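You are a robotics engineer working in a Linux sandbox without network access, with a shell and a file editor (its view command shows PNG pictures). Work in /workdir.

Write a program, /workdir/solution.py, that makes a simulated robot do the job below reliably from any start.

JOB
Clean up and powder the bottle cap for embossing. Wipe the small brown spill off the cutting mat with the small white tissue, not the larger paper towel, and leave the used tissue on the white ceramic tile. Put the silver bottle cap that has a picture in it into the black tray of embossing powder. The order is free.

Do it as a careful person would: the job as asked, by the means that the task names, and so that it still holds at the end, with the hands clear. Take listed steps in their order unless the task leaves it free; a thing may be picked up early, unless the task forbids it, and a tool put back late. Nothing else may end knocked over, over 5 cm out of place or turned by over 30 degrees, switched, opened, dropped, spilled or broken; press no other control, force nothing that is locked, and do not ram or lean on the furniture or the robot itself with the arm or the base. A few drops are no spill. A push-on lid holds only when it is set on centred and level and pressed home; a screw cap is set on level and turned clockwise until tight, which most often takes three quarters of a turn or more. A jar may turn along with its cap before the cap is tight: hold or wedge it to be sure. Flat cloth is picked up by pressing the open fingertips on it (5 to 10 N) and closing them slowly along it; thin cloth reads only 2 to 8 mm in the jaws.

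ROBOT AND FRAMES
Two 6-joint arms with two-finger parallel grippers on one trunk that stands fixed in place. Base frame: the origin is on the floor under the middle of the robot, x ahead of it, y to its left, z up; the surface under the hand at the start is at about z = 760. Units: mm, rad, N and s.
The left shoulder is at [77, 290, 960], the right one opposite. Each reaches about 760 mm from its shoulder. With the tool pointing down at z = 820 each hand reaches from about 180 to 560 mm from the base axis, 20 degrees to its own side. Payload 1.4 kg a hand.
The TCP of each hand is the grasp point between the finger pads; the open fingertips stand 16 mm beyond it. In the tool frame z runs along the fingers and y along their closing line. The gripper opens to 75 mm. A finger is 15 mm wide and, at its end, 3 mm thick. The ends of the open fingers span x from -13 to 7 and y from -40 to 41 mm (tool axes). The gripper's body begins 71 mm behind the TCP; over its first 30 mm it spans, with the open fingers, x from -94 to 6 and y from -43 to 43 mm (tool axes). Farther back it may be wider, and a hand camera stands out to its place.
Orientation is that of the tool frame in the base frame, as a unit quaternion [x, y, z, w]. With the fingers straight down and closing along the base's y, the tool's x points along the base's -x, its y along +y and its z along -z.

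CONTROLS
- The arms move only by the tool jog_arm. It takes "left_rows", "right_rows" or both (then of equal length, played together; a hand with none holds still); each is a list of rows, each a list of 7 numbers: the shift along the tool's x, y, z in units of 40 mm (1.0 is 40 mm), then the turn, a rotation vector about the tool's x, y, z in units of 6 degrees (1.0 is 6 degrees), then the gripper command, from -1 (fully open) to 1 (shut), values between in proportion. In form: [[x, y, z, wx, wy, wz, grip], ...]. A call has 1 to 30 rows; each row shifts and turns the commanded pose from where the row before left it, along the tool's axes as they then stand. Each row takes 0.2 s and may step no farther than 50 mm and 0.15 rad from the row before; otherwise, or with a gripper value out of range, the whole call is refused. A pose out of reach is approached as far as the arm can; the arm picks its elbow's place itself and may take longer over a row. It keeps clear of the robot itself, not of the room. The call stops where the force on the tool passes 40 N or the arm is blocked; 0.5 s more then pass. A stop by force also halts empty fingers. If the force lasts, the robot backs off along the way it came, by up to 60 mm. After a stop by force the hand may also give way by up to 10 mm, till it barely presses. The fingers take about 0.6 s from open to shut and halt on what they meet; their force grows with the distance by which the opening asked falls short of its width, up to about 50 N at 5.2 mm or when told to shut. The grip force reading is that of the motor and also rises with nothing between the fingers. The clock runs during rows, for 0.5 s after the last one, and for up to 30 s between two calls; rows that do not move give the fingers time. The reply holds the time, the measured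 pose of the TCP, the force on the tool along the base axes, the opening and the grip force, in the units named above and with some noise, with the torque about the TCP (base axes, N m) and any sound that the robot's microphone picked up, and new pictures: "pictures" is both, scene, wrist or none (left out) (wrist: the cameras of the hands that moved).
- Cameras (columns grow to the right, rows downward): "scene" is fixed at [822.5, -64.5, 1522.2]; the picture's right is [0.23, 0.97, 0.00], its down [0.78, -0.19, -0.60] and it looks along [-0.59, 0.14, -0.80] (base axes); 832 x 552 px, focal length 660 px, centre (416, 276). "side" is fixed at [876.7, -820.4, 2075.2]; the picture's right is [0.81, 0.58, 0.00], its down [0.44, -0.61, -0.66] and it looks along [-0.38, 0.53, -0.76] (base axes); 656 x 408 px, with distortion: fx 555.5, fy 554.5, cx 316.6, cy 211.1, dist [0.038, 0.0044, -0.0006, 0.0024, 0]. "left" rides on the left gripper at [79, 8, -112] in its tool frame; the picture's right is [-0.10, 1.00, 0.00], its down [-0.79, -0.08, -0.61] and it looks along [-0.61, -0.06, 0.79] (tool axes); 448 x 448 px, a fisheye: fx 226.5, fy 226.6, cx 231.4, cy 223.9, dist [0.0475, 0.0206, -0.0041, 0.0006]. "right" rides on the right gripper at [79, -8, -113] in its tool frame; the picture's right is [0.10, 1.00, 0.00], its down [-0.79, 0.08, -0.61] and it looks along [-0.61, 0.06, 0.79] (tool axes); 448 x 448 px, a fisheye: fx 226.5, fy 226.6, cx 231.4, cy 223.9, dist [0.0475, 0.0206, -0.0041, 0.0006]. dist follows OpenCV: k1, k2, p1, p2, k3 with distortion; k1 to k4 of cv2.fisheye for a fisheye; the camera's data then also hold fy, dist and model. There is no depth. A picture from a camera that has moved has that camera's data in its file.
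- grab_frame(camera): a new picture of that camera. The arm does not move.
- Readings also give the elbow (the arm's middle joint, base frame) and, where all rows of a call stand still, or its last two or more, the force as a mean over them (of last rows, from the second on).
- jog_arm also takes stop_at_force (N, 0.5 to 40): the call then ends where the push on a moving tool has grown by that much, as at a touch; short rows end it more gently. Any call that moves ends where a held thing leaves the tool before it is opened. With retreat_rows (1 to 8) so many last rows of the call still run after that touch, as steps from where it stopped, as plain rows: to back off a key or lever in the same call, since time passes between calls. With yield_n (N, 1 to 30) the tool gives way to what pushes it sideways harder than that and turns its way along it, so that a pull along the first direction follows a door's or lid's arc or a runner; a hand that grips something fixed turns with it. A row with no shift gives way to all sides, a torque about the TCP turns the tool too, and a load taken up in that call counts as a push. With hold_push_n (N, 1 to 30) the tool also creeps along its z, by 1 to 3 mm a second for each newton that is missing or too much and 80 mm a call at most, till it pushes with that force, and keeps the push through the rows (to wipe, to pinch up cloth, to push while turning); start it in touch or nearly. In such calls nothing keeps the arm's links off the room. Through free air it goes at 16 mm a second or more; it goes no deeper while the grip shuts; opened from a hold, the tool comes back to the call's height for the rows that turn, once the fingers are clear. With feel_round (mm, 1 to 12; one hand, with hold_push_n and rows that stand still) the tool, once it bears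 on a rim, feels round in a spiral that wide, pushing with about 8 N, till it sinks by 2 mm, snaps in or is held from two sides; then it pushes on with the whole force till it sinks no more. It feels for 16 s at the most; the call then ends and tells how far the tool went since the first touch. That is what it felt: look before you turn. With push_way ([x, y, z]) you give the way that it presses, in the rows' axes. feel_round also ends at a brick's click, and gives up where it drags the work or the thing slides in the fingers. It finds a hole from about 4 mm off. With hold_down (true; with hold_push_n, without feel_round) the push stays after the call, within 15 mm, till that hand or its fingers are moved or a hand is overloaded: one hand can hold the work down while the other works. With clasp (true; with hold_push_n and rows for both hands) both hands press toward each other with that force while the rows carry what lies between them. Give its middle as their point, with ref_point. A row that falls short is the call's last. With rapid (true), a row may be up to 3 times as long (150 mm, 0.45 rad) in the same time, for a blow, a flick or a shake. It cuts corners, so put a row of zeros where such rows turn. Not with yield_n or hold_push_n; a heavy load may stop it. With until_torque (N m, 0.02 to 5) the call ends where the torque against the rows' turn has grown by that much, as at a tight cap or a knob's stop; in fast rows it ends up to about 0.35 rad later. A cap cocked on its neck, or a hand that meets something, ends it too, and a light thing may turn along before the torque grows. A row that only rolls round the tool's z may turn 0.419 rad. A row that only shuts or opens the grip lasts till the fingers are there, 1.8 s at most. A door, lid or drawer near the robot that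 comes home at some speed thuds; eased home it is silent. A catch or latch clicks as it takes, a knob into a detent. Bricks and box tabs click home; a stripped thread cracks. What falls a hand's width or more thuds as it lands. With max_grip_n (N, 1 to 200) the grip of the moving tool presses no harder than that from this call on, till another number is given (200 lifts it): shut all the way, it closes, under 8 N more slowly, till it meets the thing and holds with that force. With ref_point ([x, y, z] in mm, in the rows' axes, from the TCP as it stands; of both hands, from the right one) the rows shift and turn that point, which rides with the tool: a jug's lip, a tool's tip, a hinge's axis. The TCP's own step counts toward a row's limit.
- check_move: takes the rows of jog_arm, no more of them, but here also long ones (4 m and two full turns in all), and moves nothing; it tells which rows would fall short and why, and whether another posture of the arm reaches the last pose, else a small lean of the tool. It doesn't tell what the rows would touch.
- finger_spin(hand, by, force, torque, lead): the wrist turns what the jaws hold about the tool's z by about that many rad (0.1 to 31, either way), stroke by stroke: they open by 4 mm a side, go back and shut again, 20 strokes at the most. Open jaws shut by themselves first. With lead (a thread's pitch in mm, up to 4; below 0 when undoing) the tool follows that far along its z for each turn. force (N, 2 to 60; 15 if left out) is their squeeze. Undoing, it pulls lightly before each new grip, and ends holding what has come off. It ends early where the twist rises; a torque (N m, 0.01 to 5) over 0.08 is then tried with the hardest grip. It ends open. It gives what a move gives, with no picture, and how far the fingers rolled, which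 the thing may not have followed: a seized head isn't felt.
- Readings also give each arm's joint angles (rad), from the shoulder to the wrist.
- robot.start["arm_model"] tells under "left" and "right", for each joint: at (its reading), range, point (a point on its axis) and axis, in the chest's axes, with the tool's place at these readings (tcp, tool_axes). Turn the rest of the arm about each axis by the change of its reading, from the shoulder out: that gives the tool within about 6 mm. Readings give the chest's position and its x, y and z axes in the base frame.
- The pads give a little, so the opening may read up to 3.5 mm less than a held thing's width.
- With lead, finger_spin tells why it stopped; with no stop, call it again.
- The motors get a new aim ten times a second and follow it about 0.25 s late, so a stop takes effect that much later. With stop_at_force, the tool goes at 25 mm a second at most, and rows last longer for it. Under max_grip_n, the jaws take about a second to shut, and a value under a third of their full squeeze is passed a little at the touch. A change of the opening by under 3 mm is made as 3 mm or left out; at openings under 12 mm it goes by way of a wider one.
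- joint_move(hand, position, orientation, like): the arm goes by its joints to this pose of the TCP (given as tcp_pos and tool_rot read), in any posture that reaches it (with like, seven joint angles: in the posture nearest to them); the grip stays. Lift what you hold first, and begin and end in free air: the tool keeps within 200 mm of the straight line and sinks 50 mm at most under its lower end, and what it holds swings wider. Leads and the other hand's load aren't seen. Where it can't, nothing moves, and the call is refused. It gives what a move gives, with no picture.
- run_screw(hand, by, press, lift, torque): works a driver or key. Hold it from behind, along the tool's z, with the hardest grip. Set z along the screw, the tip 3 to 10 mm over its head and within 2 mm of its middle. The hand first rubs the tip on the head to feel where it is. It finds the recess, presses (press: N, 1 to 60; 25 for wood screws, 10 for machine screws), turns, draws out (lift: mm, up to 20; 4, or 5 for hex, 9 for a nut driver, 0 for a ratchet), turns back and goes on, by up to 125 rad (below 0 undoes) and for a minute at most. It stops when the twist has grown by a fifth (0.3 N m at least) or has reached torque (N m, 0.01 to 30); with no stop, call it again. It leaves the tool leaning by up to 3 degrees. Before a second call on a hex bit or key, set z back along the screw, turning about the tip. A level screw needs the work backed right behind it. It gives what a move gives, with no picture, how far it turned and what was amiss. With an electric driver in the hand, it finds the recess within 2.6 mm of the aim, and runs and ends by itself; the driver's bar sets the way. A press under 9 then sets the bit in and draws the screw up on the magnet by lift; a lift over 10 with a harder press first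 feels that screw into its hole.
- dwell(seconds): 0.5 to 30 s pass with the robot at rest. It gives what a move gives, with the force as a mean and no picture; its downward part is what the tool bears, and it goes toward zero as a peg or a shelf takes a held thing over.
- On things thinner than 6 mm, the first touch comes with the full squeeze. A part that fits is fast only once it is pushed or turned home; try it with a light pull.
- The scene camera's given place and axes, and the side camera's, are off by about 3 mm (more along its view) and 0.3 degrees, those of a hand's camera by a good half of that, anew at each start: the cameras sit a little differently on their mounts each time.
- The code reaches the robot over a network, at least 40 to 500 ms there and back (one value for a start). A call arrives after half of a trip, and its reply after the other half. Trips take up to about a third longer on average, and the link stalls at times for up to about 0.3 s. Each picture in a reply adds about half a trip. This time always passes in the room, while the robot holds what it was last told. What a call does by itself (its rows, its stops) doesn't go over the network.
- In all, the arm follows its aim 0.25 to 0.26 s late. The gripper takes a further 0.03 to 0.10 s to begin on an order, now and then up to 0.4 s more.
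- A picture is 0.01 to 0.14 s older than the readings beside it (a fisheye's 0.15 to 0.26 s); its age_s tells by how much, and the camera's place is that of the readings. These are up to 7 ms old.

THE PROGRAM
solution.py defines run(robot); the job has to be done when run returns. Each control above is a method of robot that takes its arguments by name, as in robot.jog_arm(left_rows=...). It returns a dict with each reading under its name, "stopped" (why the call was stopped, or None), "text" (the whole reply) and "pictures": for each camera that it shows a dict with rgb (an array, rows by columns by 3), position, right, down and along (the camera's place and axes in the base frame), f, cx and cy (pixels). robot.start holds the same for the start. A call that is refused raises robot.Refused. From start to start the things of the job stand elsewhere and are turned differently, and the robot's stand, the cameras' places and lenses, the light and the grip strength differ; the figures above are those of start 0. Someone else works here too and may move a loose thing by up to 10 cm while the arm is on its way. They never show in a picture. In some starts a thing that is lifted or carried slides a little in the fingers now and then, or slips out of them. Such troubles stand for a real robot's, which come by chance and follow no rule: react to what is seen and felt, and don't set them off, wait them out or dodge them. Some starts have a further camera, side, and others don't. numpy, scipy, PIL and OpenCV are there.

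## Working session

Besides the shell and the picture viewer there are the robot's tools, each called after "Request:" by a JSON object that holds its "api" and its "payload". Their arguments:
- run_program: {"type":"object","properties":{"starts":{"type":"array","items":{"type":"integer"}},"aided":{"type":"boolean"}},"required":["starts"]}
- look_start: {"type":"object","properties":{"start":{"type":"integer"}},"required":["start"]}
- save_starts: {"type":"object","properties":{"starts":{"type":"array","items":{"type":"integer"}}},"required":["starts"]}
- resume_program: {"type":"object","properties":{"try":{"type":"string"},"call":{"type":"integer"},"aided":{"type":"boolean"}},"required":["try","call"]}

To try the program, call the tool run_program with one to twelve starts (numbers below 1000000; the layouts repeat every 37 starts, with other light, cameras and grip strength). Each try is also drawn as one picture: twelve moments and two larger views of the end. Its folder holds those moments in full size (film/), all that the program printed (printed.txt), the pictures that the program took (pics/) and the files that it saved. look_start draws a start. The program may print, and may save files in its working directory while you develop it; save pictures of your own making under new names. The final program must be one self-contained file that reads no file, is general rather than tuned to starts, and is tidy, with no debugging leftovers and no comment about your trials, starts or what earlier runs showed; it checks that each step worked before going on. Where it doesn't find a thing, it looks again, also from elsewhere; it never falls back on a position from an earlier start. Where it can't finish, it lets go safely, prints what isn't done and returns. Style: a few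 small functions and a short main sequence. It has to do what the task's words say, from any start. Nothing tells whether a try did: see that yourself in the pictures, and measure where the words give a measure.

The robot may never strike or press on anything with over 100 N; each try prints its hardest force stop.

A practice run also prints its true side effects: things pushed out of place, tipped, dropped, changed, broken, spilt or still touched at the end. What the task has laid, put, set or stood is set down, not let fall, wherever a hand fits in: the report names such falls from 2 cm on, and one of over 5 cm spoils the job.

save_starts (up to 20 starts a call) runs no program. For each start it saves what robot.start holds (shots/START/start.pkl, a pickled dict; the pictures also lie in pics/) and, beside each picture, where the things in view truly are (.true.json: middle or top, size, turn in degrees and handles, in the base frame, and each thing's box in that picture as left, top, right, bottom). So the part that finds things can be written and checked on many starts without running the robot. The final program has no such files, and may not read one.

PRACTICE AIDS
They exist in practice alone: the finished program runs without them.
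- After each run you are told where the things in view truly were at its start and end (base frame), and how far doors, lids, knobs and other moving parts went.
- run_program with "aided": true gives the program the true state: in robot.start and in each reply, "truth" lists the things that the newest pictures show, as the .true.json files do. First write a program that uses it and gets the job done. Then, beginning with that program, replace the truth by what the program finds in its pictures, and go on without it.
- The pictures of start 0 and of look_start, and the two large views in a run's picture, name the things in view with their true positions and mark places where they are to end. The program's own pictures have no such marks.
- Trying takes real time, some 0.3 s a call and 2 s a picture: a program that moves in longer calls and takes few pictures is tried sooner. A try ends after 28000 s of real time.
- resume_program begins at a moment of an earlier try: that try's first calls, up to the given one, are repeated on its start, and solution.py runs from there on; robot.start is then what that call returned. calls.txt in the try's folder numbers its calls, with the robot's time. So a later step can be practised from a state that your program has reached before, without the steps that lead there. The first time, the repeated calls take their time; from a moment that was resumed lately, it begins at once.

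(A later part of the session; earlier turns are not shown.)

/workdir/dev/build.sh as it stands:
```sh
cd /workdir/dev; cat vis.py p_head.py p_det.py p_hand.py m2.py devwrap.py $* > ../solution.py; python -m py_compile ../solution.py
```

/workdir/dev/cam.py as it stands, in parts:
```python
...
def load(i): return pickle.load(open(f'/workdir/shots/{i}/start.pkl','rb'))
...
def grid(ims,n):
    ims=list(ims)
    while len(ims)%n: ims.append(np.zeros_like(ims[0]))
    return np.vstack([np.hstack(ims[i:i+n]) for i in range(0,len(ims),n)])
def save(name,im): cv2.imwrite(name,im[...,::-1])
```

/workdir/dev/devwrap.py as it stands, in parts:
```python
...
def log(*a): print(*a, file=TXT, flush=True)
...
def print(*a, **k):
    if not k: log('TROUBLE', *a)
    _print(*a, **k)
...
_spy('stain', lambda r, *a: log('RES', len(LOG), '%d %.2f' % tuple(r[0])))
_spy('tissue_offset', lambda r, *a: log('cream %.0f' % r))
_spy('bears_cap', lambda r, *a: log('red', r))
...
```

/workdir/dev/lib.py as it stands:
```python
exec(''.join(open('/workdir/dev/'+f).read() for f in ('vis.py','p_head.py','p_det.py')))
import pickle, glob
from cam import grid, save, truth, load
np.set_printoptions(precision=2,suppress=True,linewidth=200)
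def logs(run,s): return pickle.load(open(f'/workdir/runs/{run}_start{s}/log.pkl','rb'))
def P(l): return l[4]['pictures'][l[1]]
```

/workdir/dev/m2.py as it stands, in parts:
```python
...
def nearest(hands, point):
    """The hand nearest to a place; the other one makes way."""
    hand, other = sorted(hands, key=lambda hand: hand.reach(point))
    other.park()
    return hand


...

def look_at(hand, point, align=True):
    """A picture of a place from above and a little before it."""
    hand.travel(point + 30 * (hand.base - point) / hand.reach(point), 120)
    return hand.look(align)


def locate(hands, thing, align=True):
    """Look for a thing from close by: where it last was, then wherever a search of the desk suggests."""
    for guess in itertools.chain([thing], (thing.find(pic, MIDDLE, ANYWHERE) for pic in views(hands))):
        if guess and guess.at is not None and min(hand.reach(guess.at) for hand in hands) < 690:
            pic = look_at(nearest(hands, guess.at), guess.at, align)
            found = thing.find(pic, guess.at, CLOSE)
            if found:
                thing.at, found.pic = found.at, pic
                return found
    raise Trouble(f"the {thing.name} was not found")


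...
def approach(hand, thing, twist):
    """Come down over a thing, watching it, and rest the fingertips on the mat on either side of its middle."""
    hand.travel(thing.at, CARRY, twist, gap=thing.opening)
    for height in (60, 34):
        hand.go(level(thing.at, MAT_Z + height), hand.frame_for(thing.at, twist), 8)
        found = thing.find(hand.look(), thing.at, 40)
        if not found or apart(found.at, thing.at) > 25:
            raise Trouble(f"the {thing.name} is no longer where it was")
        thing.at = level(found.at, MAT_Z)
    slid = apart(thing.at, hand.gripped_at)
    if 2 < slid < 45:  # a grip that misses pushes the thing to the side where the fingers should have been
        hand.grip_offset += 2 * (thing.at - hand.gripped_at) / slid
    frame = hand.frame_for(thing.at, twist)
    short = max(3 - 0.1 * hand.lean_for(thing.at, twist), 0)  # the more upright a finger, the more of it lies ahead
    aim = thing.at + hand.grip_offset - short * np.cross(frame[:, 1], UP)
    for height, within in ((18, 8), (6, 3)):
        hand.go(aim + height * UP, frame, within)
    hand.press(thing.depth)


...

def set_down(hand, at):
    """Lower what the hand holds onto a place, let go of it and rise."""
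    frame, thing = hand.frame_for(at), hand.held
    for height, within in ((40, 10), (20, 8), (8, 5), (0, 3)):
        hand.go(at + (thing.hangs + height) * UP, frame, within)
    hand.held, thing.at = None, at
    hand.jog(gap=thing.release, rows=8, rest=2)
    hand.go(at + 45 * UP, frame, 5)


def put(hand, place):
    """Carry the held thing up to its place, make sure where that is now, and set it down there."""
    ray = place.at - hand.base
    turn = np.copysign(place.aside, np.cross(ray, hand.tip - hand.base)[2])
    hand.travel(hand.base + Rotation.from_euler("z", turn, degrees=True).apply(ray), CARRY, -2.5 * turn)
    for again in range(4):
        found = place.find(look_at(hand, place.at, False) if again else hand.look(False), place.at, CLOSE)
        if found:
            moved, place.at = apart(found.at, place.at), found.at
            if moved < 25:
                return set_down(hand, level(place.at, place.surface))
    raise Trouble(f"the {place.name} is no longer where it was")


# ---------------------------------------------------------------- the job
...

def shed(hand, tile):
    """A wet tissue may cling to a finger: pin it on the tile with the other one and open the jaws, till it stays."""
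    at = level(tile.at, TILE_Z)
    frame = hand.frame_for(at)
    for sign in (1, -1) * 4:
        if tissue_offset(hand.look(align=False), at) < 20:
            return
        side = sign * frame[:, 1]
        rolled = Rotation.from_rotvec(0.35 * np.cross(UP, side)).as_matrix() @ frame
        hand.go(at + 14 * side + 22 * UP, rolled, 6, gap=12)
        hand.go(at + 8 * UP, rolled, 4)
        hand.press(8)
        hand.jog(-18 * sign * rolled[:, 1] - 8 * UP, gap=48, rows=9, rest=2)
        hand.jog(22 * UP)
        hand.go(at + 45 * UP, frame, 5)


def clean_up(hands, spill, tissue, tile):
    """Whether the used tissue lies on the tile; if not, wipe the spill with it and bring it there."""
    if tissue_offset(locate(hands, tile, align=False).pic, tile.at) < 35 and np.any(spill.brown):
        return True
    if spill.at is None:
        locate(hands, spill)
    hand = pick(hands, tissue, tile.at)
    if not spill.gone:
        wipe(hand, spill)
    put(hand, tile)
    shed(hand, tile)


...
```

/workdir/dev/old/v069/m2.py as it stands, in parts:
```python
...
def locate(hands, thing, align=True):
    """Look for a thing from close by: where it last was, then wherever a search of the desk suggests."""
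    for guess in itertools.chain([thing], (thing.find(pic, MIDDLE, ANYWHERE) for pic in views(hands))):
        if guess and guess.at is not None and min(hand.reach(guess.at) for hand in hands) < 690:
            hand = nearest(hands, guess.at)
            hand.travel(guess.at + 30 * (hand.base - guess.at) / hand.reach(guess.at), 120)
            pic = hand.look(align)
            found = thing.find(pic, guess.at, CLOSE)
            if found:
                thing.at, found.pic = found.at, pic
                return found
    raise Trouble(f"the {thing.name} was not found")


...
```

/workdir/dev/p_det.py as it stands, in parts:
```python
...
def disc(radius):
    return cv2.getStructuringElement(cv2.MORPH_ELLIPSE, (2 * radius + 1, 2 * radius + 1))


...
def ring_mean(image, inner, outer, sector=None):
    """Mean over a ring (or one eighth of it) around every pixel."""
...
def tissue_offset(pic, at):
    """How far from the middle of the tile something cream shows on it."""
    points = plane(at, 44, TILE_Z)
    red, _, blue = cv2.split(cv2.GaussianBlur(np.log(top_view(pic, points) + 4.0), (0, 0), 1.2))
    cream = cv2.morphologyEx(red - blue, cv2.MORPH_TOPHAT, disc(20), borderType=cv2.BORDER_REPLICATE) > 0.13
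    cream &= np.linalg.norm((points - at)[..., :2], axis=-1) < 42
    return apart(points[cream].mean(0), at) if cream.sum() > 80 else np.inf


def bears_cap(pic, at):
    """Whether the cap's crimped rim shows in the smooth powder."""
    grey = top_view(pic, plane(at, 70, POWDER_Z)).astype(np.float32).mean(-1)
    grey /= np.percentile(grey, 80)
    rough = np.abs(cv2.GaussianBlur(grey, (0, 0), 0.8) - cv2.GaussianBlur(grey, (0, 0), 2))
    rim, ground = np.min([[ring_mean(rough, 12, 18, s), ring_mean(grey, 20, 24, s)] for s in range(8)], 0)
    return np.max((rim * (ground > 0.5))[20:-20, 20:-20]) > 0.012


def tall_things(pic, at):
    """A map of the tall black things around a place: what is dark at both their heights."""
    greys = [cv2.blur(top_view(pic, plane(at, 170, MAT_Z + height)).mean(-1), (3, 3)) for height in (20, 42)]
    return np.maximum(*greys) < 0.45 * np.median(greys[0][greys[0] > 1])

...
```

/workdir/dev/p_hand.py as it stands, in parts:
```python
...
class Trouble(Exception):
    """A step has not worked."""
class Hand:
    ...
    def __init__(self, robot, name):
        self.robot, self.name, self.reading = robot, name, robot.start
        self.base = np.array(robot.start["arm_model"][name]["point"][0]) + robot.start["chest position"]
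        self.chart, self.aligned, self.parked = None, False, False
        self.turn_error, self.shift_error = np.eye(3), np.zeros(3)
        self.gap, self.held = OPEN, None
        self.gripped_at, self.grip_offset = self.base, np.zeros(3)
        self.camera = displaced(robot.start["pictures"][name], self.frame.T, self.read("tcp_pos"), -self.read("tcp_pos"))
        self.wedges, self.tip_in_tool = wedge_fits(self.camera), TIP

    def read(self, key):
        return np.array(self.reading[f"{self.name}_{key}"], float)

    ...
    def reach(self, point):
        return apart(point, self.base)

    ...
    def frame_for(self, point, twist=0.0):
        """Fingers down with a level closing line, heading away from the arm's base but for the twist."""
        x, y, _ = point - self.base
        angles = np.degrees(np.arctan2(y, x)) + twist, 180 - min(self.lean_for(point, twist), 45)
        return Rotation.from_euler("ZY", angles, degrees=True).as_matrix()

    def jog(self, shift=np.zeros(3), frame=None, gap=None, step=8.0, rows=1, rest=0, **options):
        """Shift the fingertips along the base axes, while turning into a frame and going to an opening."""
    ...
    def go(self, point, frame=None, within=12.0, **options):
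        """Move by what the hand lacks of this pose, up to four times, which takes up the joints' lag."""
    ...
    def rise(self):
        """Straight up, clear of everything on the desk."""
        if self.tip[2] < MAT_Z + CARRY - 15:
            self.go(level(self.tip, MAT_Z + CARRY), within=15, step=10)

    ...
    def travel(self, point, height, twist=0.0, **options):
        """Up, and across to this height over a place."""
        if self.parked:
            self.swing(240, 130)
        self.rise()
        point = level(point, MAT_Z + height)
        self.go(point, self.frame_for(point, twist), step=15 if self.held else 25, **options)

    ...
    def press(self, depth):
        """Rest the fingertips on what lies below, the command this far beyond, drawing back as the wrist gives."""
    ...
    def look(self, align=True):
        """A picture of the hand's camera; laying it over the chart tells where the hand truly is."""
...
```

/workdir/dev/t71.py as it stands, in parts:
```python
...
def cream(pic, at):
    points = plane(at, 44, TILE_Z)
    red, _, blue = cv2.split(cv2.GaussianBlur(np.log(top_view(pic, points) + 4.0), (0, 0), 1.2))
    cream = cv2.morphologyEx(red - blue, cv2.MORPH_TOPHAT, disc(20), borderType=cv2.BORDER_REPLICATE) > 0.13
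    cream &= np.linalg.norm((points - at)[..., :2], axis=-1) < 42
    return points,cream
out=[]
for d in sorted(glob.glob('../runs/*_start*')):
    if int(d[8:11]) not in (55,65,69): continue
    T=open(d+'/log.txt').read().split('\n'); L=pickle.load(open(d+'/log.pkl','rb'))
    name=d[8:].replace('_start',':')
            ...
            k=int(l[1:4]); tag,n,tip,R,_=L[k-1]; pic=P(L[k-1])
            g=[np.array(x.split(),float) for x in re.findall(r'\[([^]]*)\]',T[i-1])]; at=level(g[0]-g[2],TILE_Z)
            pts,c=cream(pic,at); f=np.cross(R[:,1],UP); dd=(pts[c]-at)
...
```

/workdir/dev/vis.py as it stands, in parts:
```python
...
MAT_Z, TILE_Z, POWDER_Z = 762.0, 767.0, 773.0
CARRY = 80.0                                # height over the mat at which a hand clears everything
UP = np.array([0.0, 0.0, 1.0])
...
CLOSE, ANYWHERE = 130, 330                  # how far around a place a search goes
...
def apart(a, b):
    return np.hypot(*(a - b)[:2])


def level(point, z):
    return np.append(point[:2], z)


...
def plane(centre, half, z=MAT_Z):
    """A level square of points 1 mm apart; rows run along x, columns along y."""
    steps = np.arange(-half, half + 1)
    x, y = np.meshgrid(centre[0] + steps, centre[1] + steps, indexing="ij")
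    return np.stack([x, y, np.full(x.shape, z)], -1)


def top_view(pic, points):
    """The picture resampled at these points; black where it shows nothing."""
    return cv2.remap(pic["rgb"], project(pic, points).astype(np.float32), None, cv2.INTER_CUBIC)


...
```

View /workdir/dev/h.png

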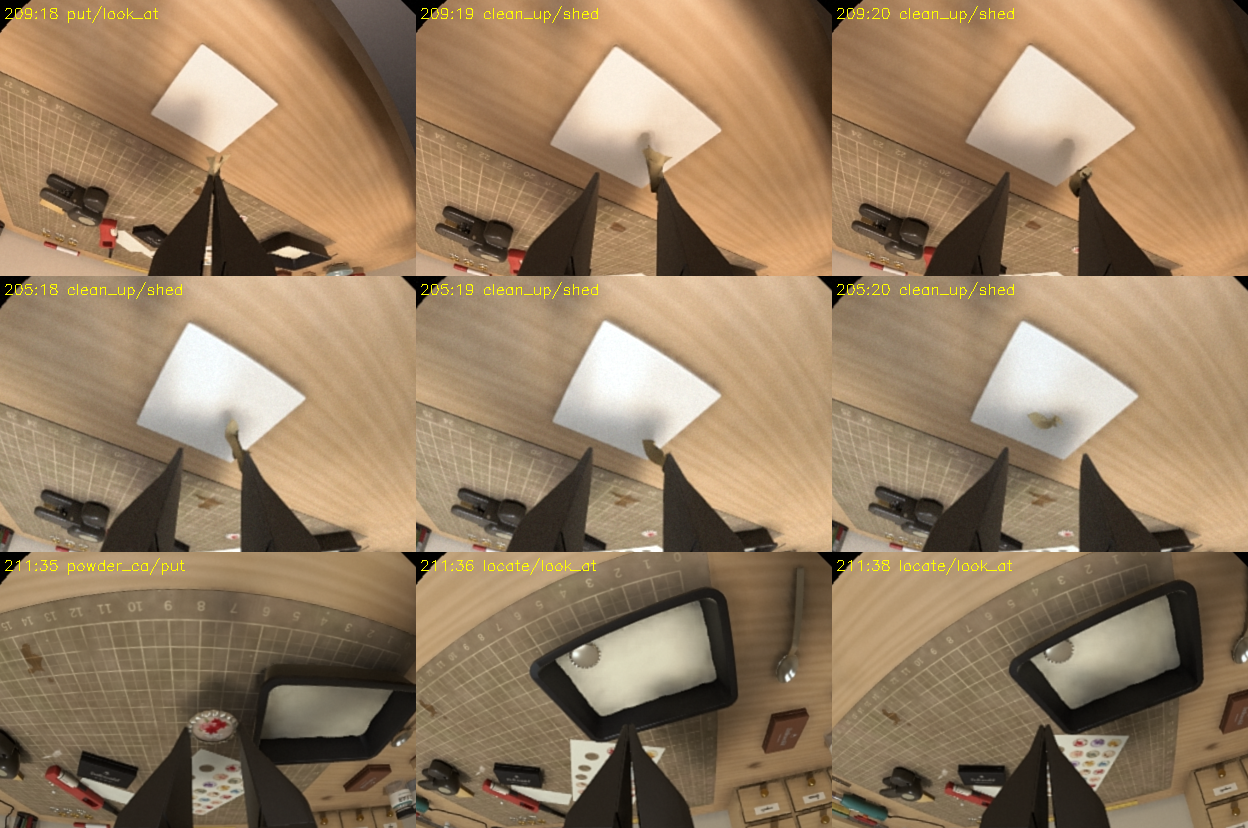

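```bash
cd /workdir/dev; cat > t72.py <<'E'
from lib import *
import re
exec(open('t71.py').read().split('out=[]')[0])
for d in sorted(glob.glob('../runs/*_start*')):
    if int(d[8:11]) not in (55,65,69,70): continue
    T=open(d+'/log.txt').read().split('\n'); L=pickle.load(open(d+'/log.pkl','rb'))
    name=d[8:].replace('_start',':'); s=''
    for i,l in enumerate(T):
        if l.startswith('#') and 'shed' in l:
            k=int(l[1:4]); tag,n,tip,R,_=L[k-1]; pic=P(L[k-1])
            g=[np.array(x.split(),float) for x in re.findall(r'\[([^]]*)\]',T[i-1])]; at=level(g[0]-g[2],TILE_Z)
            pts,c=cream(pic,at); f=np.cross(R[:,1],UP); dd=(pts[c]-at)
            s+=' (%.0f %+.0f p%.0f)'%(dd.mean(0)@f,dd.mean(0)@R[:,1],np.percentile(dd@f,95)) if c.sum()>80 else ' none'
    print(name,s,end=' |' if s.count(' (')+s.count('none')==1 else '\n')
E
python t72.py
```

```text
055:111  (23 -23 p33) (9 -16 p30)
055:112  (-0 -1 p25) |055:114  (4 +2 p27) |055:115  (3 -8 p27) |055:116  (24 -19 p34) (7 -16 p15)
055:117  (29 +13 p37) (14 +25 p26) (-3 +5 p8)
055:118  (8 -1 p31) |055:119  (16 -25 p29) (5 -9 p17)
055:120  (3 +6 p30) |055:121  (6 -10 p25) |055:122  (0 +11 p13) |055:123  (24 -25 p34) (4 -8 p17)
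065:124  (1 -4 p22) |065:125  (18 -26 p31) (14 -6 p30)
065:126  (2 -1 p23) |065:127  (23 -18 p34) (5 -4 p20)
065:129  (13 -22 p32) (7 -1 p21)
065:130  (4 +1 p20) |065:131  (-1 +4 p15) |065:133  (21 +24 p32) none (18 +3 p27)
065:134  (33 -18 p39) (9 -7 p16)
065:154  (22 -24 p33) (5 -1 p18)
069:200  (-0 -12 p20) |069:201  (-0 -17 p15) |069:202  (7 +5 p24) |069:203  (3 -4 p19) |069:204  (1 -8 p21) |069:205  (1 -11 p19) |069:206  (3 +2 p23) |069:207  (1 -2 p20) |069:208  (3 +5 p23) |069:209  (22 -21 p31) (7 -11 p26)
069:210  (14 -17 p32) |069:211  (2 -7 p23) |070:201  (-3 -3 p17) |070:203  (4 +4 p18) |070:204  (4 -5 p24) |070:205  (24 +16 p36) none (16 -2 p24)
070:209  (24 +21 p34) none (1 +33 p18) (-2 +34 p16) (-0 +34 p17) (-2 +35 p15) (-0 +34 p17) (-2 +35 p16)
070:211  (8 +1 p24) |
```

```bash
cd /workdir/dev; cat > t73.py <<'E'
from lib import *
import re
def score(pic, at):
    grey = top_view(pic, plane(at, 105, POWDER_Z)).astype(np.float32).mean(-1)
    grey /= np.percentile(grey[45:-45, 45:-45], 70)
    rough = np.abs(cv2.GaussianBlur(grey, (0, 0), 0.8) - cv2.GaussianBlur(grey, (0, 0), 2))
    outlines = cv2.findContours(np.uint8(grey > 0.5), cv2.RETR_LIST, cv2.CHAIN_APPROX_SIMPLE)[0]
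    powder = max(outlines, key=lambda o: cv2.contourArea(o) * (cv2.pointPolygonTest(o, (105, 105), False) > 0))
    box = np.zeros(grey.shape, np.uint8)
    cv2.fillConvexPoly(box, np.int32(cv2.boxPoints(cv2.minAreaRect(powder))), 1)
    ground = np.array([ring_mean(box * grey, 20, 24, s) > 0.5 for s in range(8)])
    rim = np.where(ground, [ring_mean(rough, 12, 18, s) for s in range(8)], 1).min(0)
    s = rim * (ground.sum(0) > 2) * cv2.erode(box, disc(6))
    return s.max(), np.unravel_index(s.argmax(), s.shape), grey
out=[]
for d in sorted(glob.glob('../runs/*_start*')):
    if int(d[8:11]) not in (45,55,65,69,70): continue
    T=open(d+'/log.txt').read().split('\n'); L=pickle.load(open(d+'/log.pkl','rb'))
    name=d[8:].replace('_start',':'); c=0
    for i,l in enumerate(T):
        if l.startswith('red '):
            c+=1
            if c>4: continue
            at=np.array(re.search(r'\[([^]]*)\]',T[i-1])[1].split(),float); k=int(T[i-3][1:4])
            s,rc,g=score(P(L[k-1]),at); im=top_view(P(L[k-1]),plane(at,105,POWDER_Z)).copy(); cv2.circle(im,(int(rc[1]),int(rc[0])),3,(255,0,0),-1)
            cv2.putText(im,'%s %.3f %s'%(name,s,l[4]),(0,14),0,0.5,(255,255,0),1)
            out.append((s,l[4],name,k,im))
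out.sort(key=lambda o:o[0])
F=[o for o in out if o[1]=='F']; Tr=[o for o in out if o[1]=='T']
print(len(F),len(Tr)); print('F',[(round(float(o[0]),4),o[2]) for o in F[-12:]]); print('T',[(round(float(o[0]),4),o[2]) for o in Tr[:6]])
save('h.png',grid([o[4] for o in F[-9:]+Tr[:3]],6))
E
python t73.py
```

```text
84 43
F [(0.0065, '070:204'), (0.0065, '069:206'), (0.0068, '055:123'), (0.0068, '055:114'), (0.0068, '069:204'), (0.0071, '055:116'), (0.0072, '065:131'), (0.0072, '069:204'), (0.0073, '065:154'), (0.0075, '069:204'), (0.0382, '070:211'), (0.0411, '070:211')]
T [(0.0268, '065:134'), (0.0271, '069:202'), (0.0274, '055:114'), (0.0287, '045:40'), (0.0294, '045:21'), (0.0294, '055:118')]
```

View /workdir/dev/h.png

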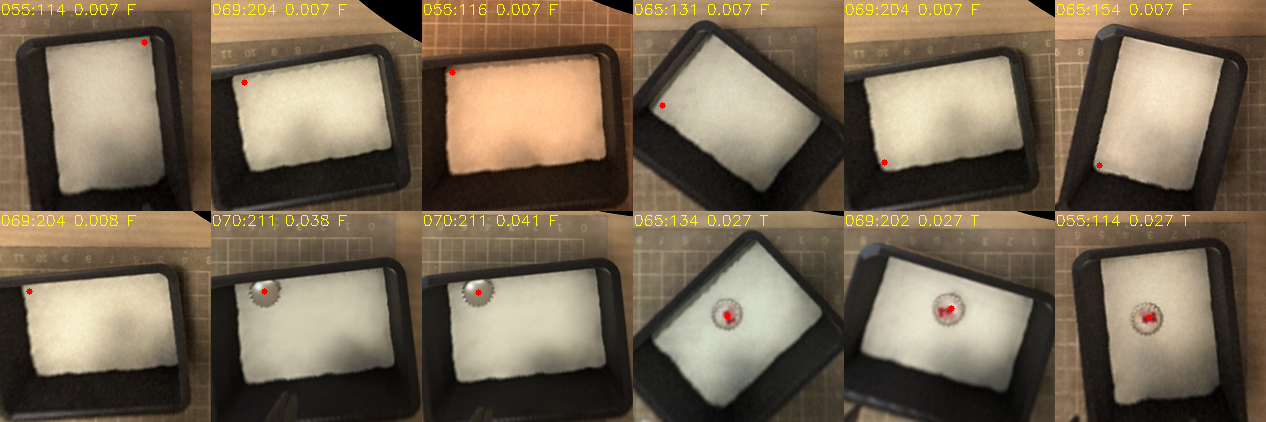

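```bash
cd /workdir/dev; python - <<'E'
import re
def sub(f,a,b):
    s=open(f).read(); assert s.count(a)==1,(f,a,s.count(a)); open(f,'w').write(s.replace(a,b))
def fn(f,name,new):
    s=open(f).read(); m=re.search(r'^def %s\(.*?(?=^\S|\Z)'%name,s[:],re.S|re.M)
    i=s.index('def %s('%name); j=s.find('\n\n\n',i); j=len(s) if j<0 else j
    open(f,'w').write(s[:i]+new.strip('\n')+s[j:])
fn('p_det.py','bears_cap','''
def bears_cap(pic, at):
    """Whether the cap's crimped rim shows in the smooth powder, on every side that is not against a wall."""
    grey = top_view(pic, plane(at, 105, POWDER_Z)).astype(np.float32).mean(-1)
    grey /= np.percentile(grey[45:-45, 45:-45], 70)
    outlines = cv2.findContours(np.uint8(grey > 0.5), cv2.RETR_LIST, cv2.CHAIN_APPROX_NONE)[0]
    outline = max(outlines, key=lambda o: cv2.contourArea(o) * cv2.pointPolygonTest(o, (105, 105), False))
    powder = cv2.fillConvexPoly(np.zeros_like(grey), np.int32(cv2.boxPoints(cv2.minAreaRect(outline))), 1)
    rough = np.abs(cv2.GaussianBlur(grey, (0, 0), 0.8) - cv2.GaussianBlur(grey, (0, 0), 2))
    free = np.array([ring_mean(powder * grey, 20, 24, s) > 0.5 for s in range(8)])
    rim = np.where(free, [ring_mean(rough, 12, 18, s) for s in range(8)], 1).min(0)
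    return np.max(rim * (free.sum(0) > 2) * cv2.erode(powder, disc(6))) > 0.015
''')
sub('p_det.py','"""How far from the middle of the tile something cream shows on it."""','"""The way from the middle of the tile to something cream that shows on it, or None."""')
sub('p_det.py','return apart(points[cream].mean(0), at) if cream.sum() > 80 else np.inf','return level(points[cream].mean(0) - at, 0) if cream.sum() > 80 else None')
sub('m2.py','''def look_at(hand, point, align=True):
    """A picture of a place from above and a little before it."""
    hand.travel(point + 30 * (hand.base - point) / hand.reach(point), 120)
    return hand.look(align)


''','')
sub('m2.py','''            pic = look_at(nearest(hands, guess.at), guess.at, align)
''','''            hand = nearest(hands, guess.at)
            hand.travel(guess.at + 30 * (hand.base - guess.at) / hand.reach(guess.at), 120)
            pic = hand.look(align)
''')
fn('m2.py','set_down','''
def set_down(hand, at):
    """Bring what the hand holds low over a place, lower it, let go of it and rise."""
    frame, thing = hand.frame_for(at), hand.held
    for point in np.linspace(hand.tip, at, 1 + int(apart(hand.tip, at) / 50), endpoint=False):
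        hand.go(level(point, at[2] + thing.hangs + 41), frame, 4)
    for height, within in ((41, 8), (20, 8), (8, 5), (0, 3)):
        hand.go(at + (thing.hangs + height) * UP, frame, within)
    hand.held, thing.at = None, at
    hand.jog(gap=thing.release, rows=8, rest=2)
    hand.go(at + 45 * UP, frame, 5)
''')
fn('m2.py','put','''
def put(hand, place):
    """Carry the held thing up to its place, make sure where that is now, and set it down there."""
    for height in (CARRY, 120, 120, 150):
        ray = place.at - hand.base
        turn = np.copysign(place.aside, np.cross(ray, hand.gripped_at - hand.base)[2])
        hand.travel(hand.base + Rotation.from_euler("z", turn, degrees=True).apply(ray), height, -2.5 * turn)
        found = place.find(hand.look(align=False), place.at, CLOSE)
        if found:
            moved, place.at = apart(found.at, place.at), found.at
            if moved < 25:
                return set_down(hand, level(place.at, place.surface))
    raise Trouble(f"the {place.name} is no longer where it was")
''')
fn('m2.py','shed','''
def shed(hand, tile):
    """A wet tissue may cling to a finger: pin it on the tile with the other one and open the jaws, till it stays."""
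    at = level(tile.at, TILE_Z)
    frame, sign = hand.frame_for(at), 1
    for _ in range(8):
        offset = tissue_offset(hand.look(align=False), at)
        if offset is not None and (np.linalg.norm(offset) < 20 or offset @ np.cross(frame[:, 1], UP) < 10):
            return
        sign = -sign if offset is None else -np.sign(offset @ frame[:, 1])
        side = sign * frame[:, 1]
        rolled = Rotation.from_rotvec(0.35 * np.cross(UP, side)).as_matrix() @ frame
        hand.go(at + 22 * side + 22 * UP, rolled, 6, gap=12)
        hand.go(at + 8 * side + 8 * UP, rolled, 4)
        hand.press(8)
        hand.jog(-18 * sign * rolled[:, 1] - 8 * UP, gap=48, rows=9, rest=2)
        hand.jog(22 * UP)
        hand.go(at + 45 * UP, frame, 5)
''')
sub('m2.py','''    if tissue_offset(locate(hands, tile, align=False).pic, tile.at) < 35 and np.any(spill.brown):
        return True
''','''    offset = tissue_offset(locate(hands, tile, align=False).pic, tile.at)
    if offset is not None and np.linalg.norm(offset) < 36 and np.any(spill.brown):
        return True
''')
sub('devwrap.py',"log('cream %.0f' % r)","log('cream', r if r is None else r[:2])")
E
cat > xd.py <<'E'


# experiment: let go at the crossing height
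_sd = set_down
def set_down(hand, at):
    if hand.held.name == 'cap' and at[2] > 770:
        hand.go(level(hand.tip, 816), hand.frame_for(at), 4)
        hand.go(level(at, 816), hand.frame_for(at), 3)
        hand.held = None
        hand.jog(gap=48, rows=8, rest=2)
    else: _sd(hand, at)
E
sh build.sh xd.py; sed -n '/^def pick/,/^def set_down/p' m2.py
```

```text
def pick(hands, thing, goal):
    """Find a thing, close the fingers of the best hand on it slowly, and lift it."""
    locate(hands, thing)
    hand, twist = plan_grip(hands, thing, goal)
    approach(hand, thing, twist)
    hand.gripped_at, thing.find = thing.at, thing.find_handled
    for force in thing.squeezes:
        hand.jog(gap=thing.shut, rows=int((hand.gap - thing.shut) / 3.1), rest=3, max_grip_n=force)
    if not thing.widths[0] < hand.read("finger_gap") < thing.widths[1]:
        hand.jog(gap=max(thing.opening, hand.read("finger_gap") + 6), rest=3)
        raise Trouble(f"the fingers have missed the {thing.name}")
    hand.held = thing
    hand.jog((thing.depth + 10) * UP)
    hand.rise()
    return hand


def set_down(hand, at):
```

Request:
{"api": "run_program", "payload": {"starts": [205]}}

```text
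start 205: the program ran to its end; ended at 258 s after 147 calls; force stops 0; side effects: picture bottle cap was let fall 4 cm into its place; picture: runs/071_start205/film.png
truly, at the start (base frame, mm): small tissue middle [615.0, -89.0, 763.0], its own corners [[579.0, -79.0, 762.0], [596.0, -121.0, 762.0], [651.0, -99.0, 762.0], [635.0, -57.0, 762.0]], 100% lying open; ceramic tile top [350.0, -150.0, 767.0], turned -93.0 degrees; picture bottle cap middle [588.0, 39.0, 764.0], turned 96.0 degrees; powder tray middle [529.0, 246.0, 783.0], turned 50.0 degrees; ceramic tile middle [350.0, -150.0, 763.0], turned -90.0 degrees; punch lever middle [638.0, -272.0, 797.0], turned to -0.0 degrees (shut 0.0, open 14.0); circle punch middle [633.0, -243.0, 787.0], turned 78.0 degrees; tweezers middle [528.0, -458.0, 764.0], turned 0.0 degrees
truly, at the end (base frame, mm): small tissue middle [362.0, -156.0, 768.0], its own corners [[349.0, -160.0, 770.0], [364.0, -176.0, 767.0], [378.0, -144.0, 767.0], [354.0, -142.0, 767.0]], 33% lying open; ceramic tile top [350.0, -150.0, 767.0], turned -93.0 degrees; picture bottle cap middle [531.0, 244.0, 774.0], turned 117.0 degrees; powder tray middle [529.0, 246.0, 783.0], turned 50.0 degrees
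truly, parts that move: punch lever turns from 0 (shut) to 14 (open) degrees: -0 at the start, -0 to -0 on the way, -0 at the end; tweezers leaf turns from 0 (shut) to 5 (open) degrees: -0 at the start, -0 to -0 on the way, -0 at the end; heat tool switch slides from 0 (shut) to 12 (open) mm: 0 at the start, 0 to 0 on the way, 0 at the end; lighter safety switch slides from 0 (shut) to 5 (open) mm: 0 at the start, 0 to 0 on the way, 0 at the end; lighter trigger slides from 0 (shut) to 8 (open) mm: -0 at the start, -0 to -0 on the way, -0 at the end
```

```bash
cd /workdir/dev; python - <<'E'
def sub(f,a,b):
    s=open(f).read(); assert s.count(a)==1,(f,a,s.count(a)); open(f,'w').write(s.replace(a,b))
sub('m2.py','''        hand.jog(gap=max(thing.opening, hand.read("finger_gap") + 6), rest=3)
''','''        hand.missed_at = thing.at
        hand.jog(gap=hand.read("finger_gap") + 8, rest=3)
''')
sub('m2.py','''    slid = apart(thing.at, hand.gripped_at)
    if 2 < slid < 45:  # a grip that misses pushes the thing to the side where the fingers should have been
        hand.grip_offset += 2 * (thing.at - hand.gripped_at) / slid
''','''    slid, hand.missed_at = thing.at - hand.missed_at, hand.base
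    if 2 < np.linalg.norm(slid) < 60:  # a grip that misses pushes the thing to where the fingers should have been
        hand.grip_offset += 2 * slid / np.linalg.norm(slid)
''')
sub('p_hand.py','self.gripped_at, self.grip_offset = self.base, np.zeros(3)','self.gripped_at, self.missed_at, self.grip_offset = self.base, self.base, np.zeros(3)')
E
sh build.sh; grep "cream\|shed" ../runs/071_start205/log.txt | cut -c1-140
```

```text
cream None
#18 r clean_up/shed       look at [ 355.5 -153.6  811.6] [26.5 20.  -0.4] match 0.93 0.00 err [ 3.7 -0.6  3. ] [ 1.3 -1.3 -1.4]
cream [12. 25.]
    r clean_up/shed       t=152 at [ 369.8 -168.9  795.2] [26.6 20.8 19.8] off [3.5 3.  6.2] F [-0.7  1.6  0.5] gap 12.0 0.1 
    r clean_up/shed       t=153 at [ 369.1 -170.5  791.6] [26.8 20.5 19.9] off [2.8 1.4 2.6] F [-4.2  0.2  1.9] gap 12.0 0.0 
    r clean_up/shed       t=154 at [ 359.3 -160.6  775.4] [26.8 19.9 20.4] off [-0.7 -1.2  0.4] F [ 0.3 -1.5  1.8] gap 12.0 0.0 
    r shed/press          t=155 at [ 360.9 -160.6  773.7] [26.8 20.4 20.7] off - F [-1.2 -2.   7.9] gap 11.8 0.1 
    r shed/press          t=157 at [ 361.4 -160.3  773.4] [26.9 21.  21.5] off - F [-0.6 -0.8  9.6] gap 11.8 0.1 
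    r shed/press          t=158 at [ 362.1 -159.6  772.9] [26.9 21.6 22.5] off - F [-2.1 -1.8 12.5] gap 11.5 0.0 
    r clean_up/shed       t=160 at [ 357.7 -143.2  778.8] [26.9 22.3 23.6] off - F [-1.2 -3.9 17.9] gap 47.8 0.1 
    r clean_up/shed       t=162 at [ 357.5 -142.6  780.1] [27.1 22.3 22.1] off - F [2.4 0.8 1.1] gap 48.2 0.0 
    r clean_up/shed       t=163 at [ 343.9 -161.5  801.6] [26.9 16.5 -1.4] off [-12.5  -9.3 -10.4] F [-0.8 -1.1 -2.4] gap 48.5 0.0 
    r clean_up/shed       t=164 at [ 353.9 -154.7  810.6] [26.5 20.2 -0.6] off [-2.6 -2.5 -1.4] F [ 0.4  0.1 -0.7] gap 48.5 0.1 
#19 r clean_up/shed       look at [ 353.9 -154.7  810.6] [26.5 20.2 -0.6] match 0.93 0.00 err [ 3.7 -0.6  3. ] [ 1.3 -1.3 -1.4]
cream [13.1 -7.6]
cream [12.4 -7.5]
```

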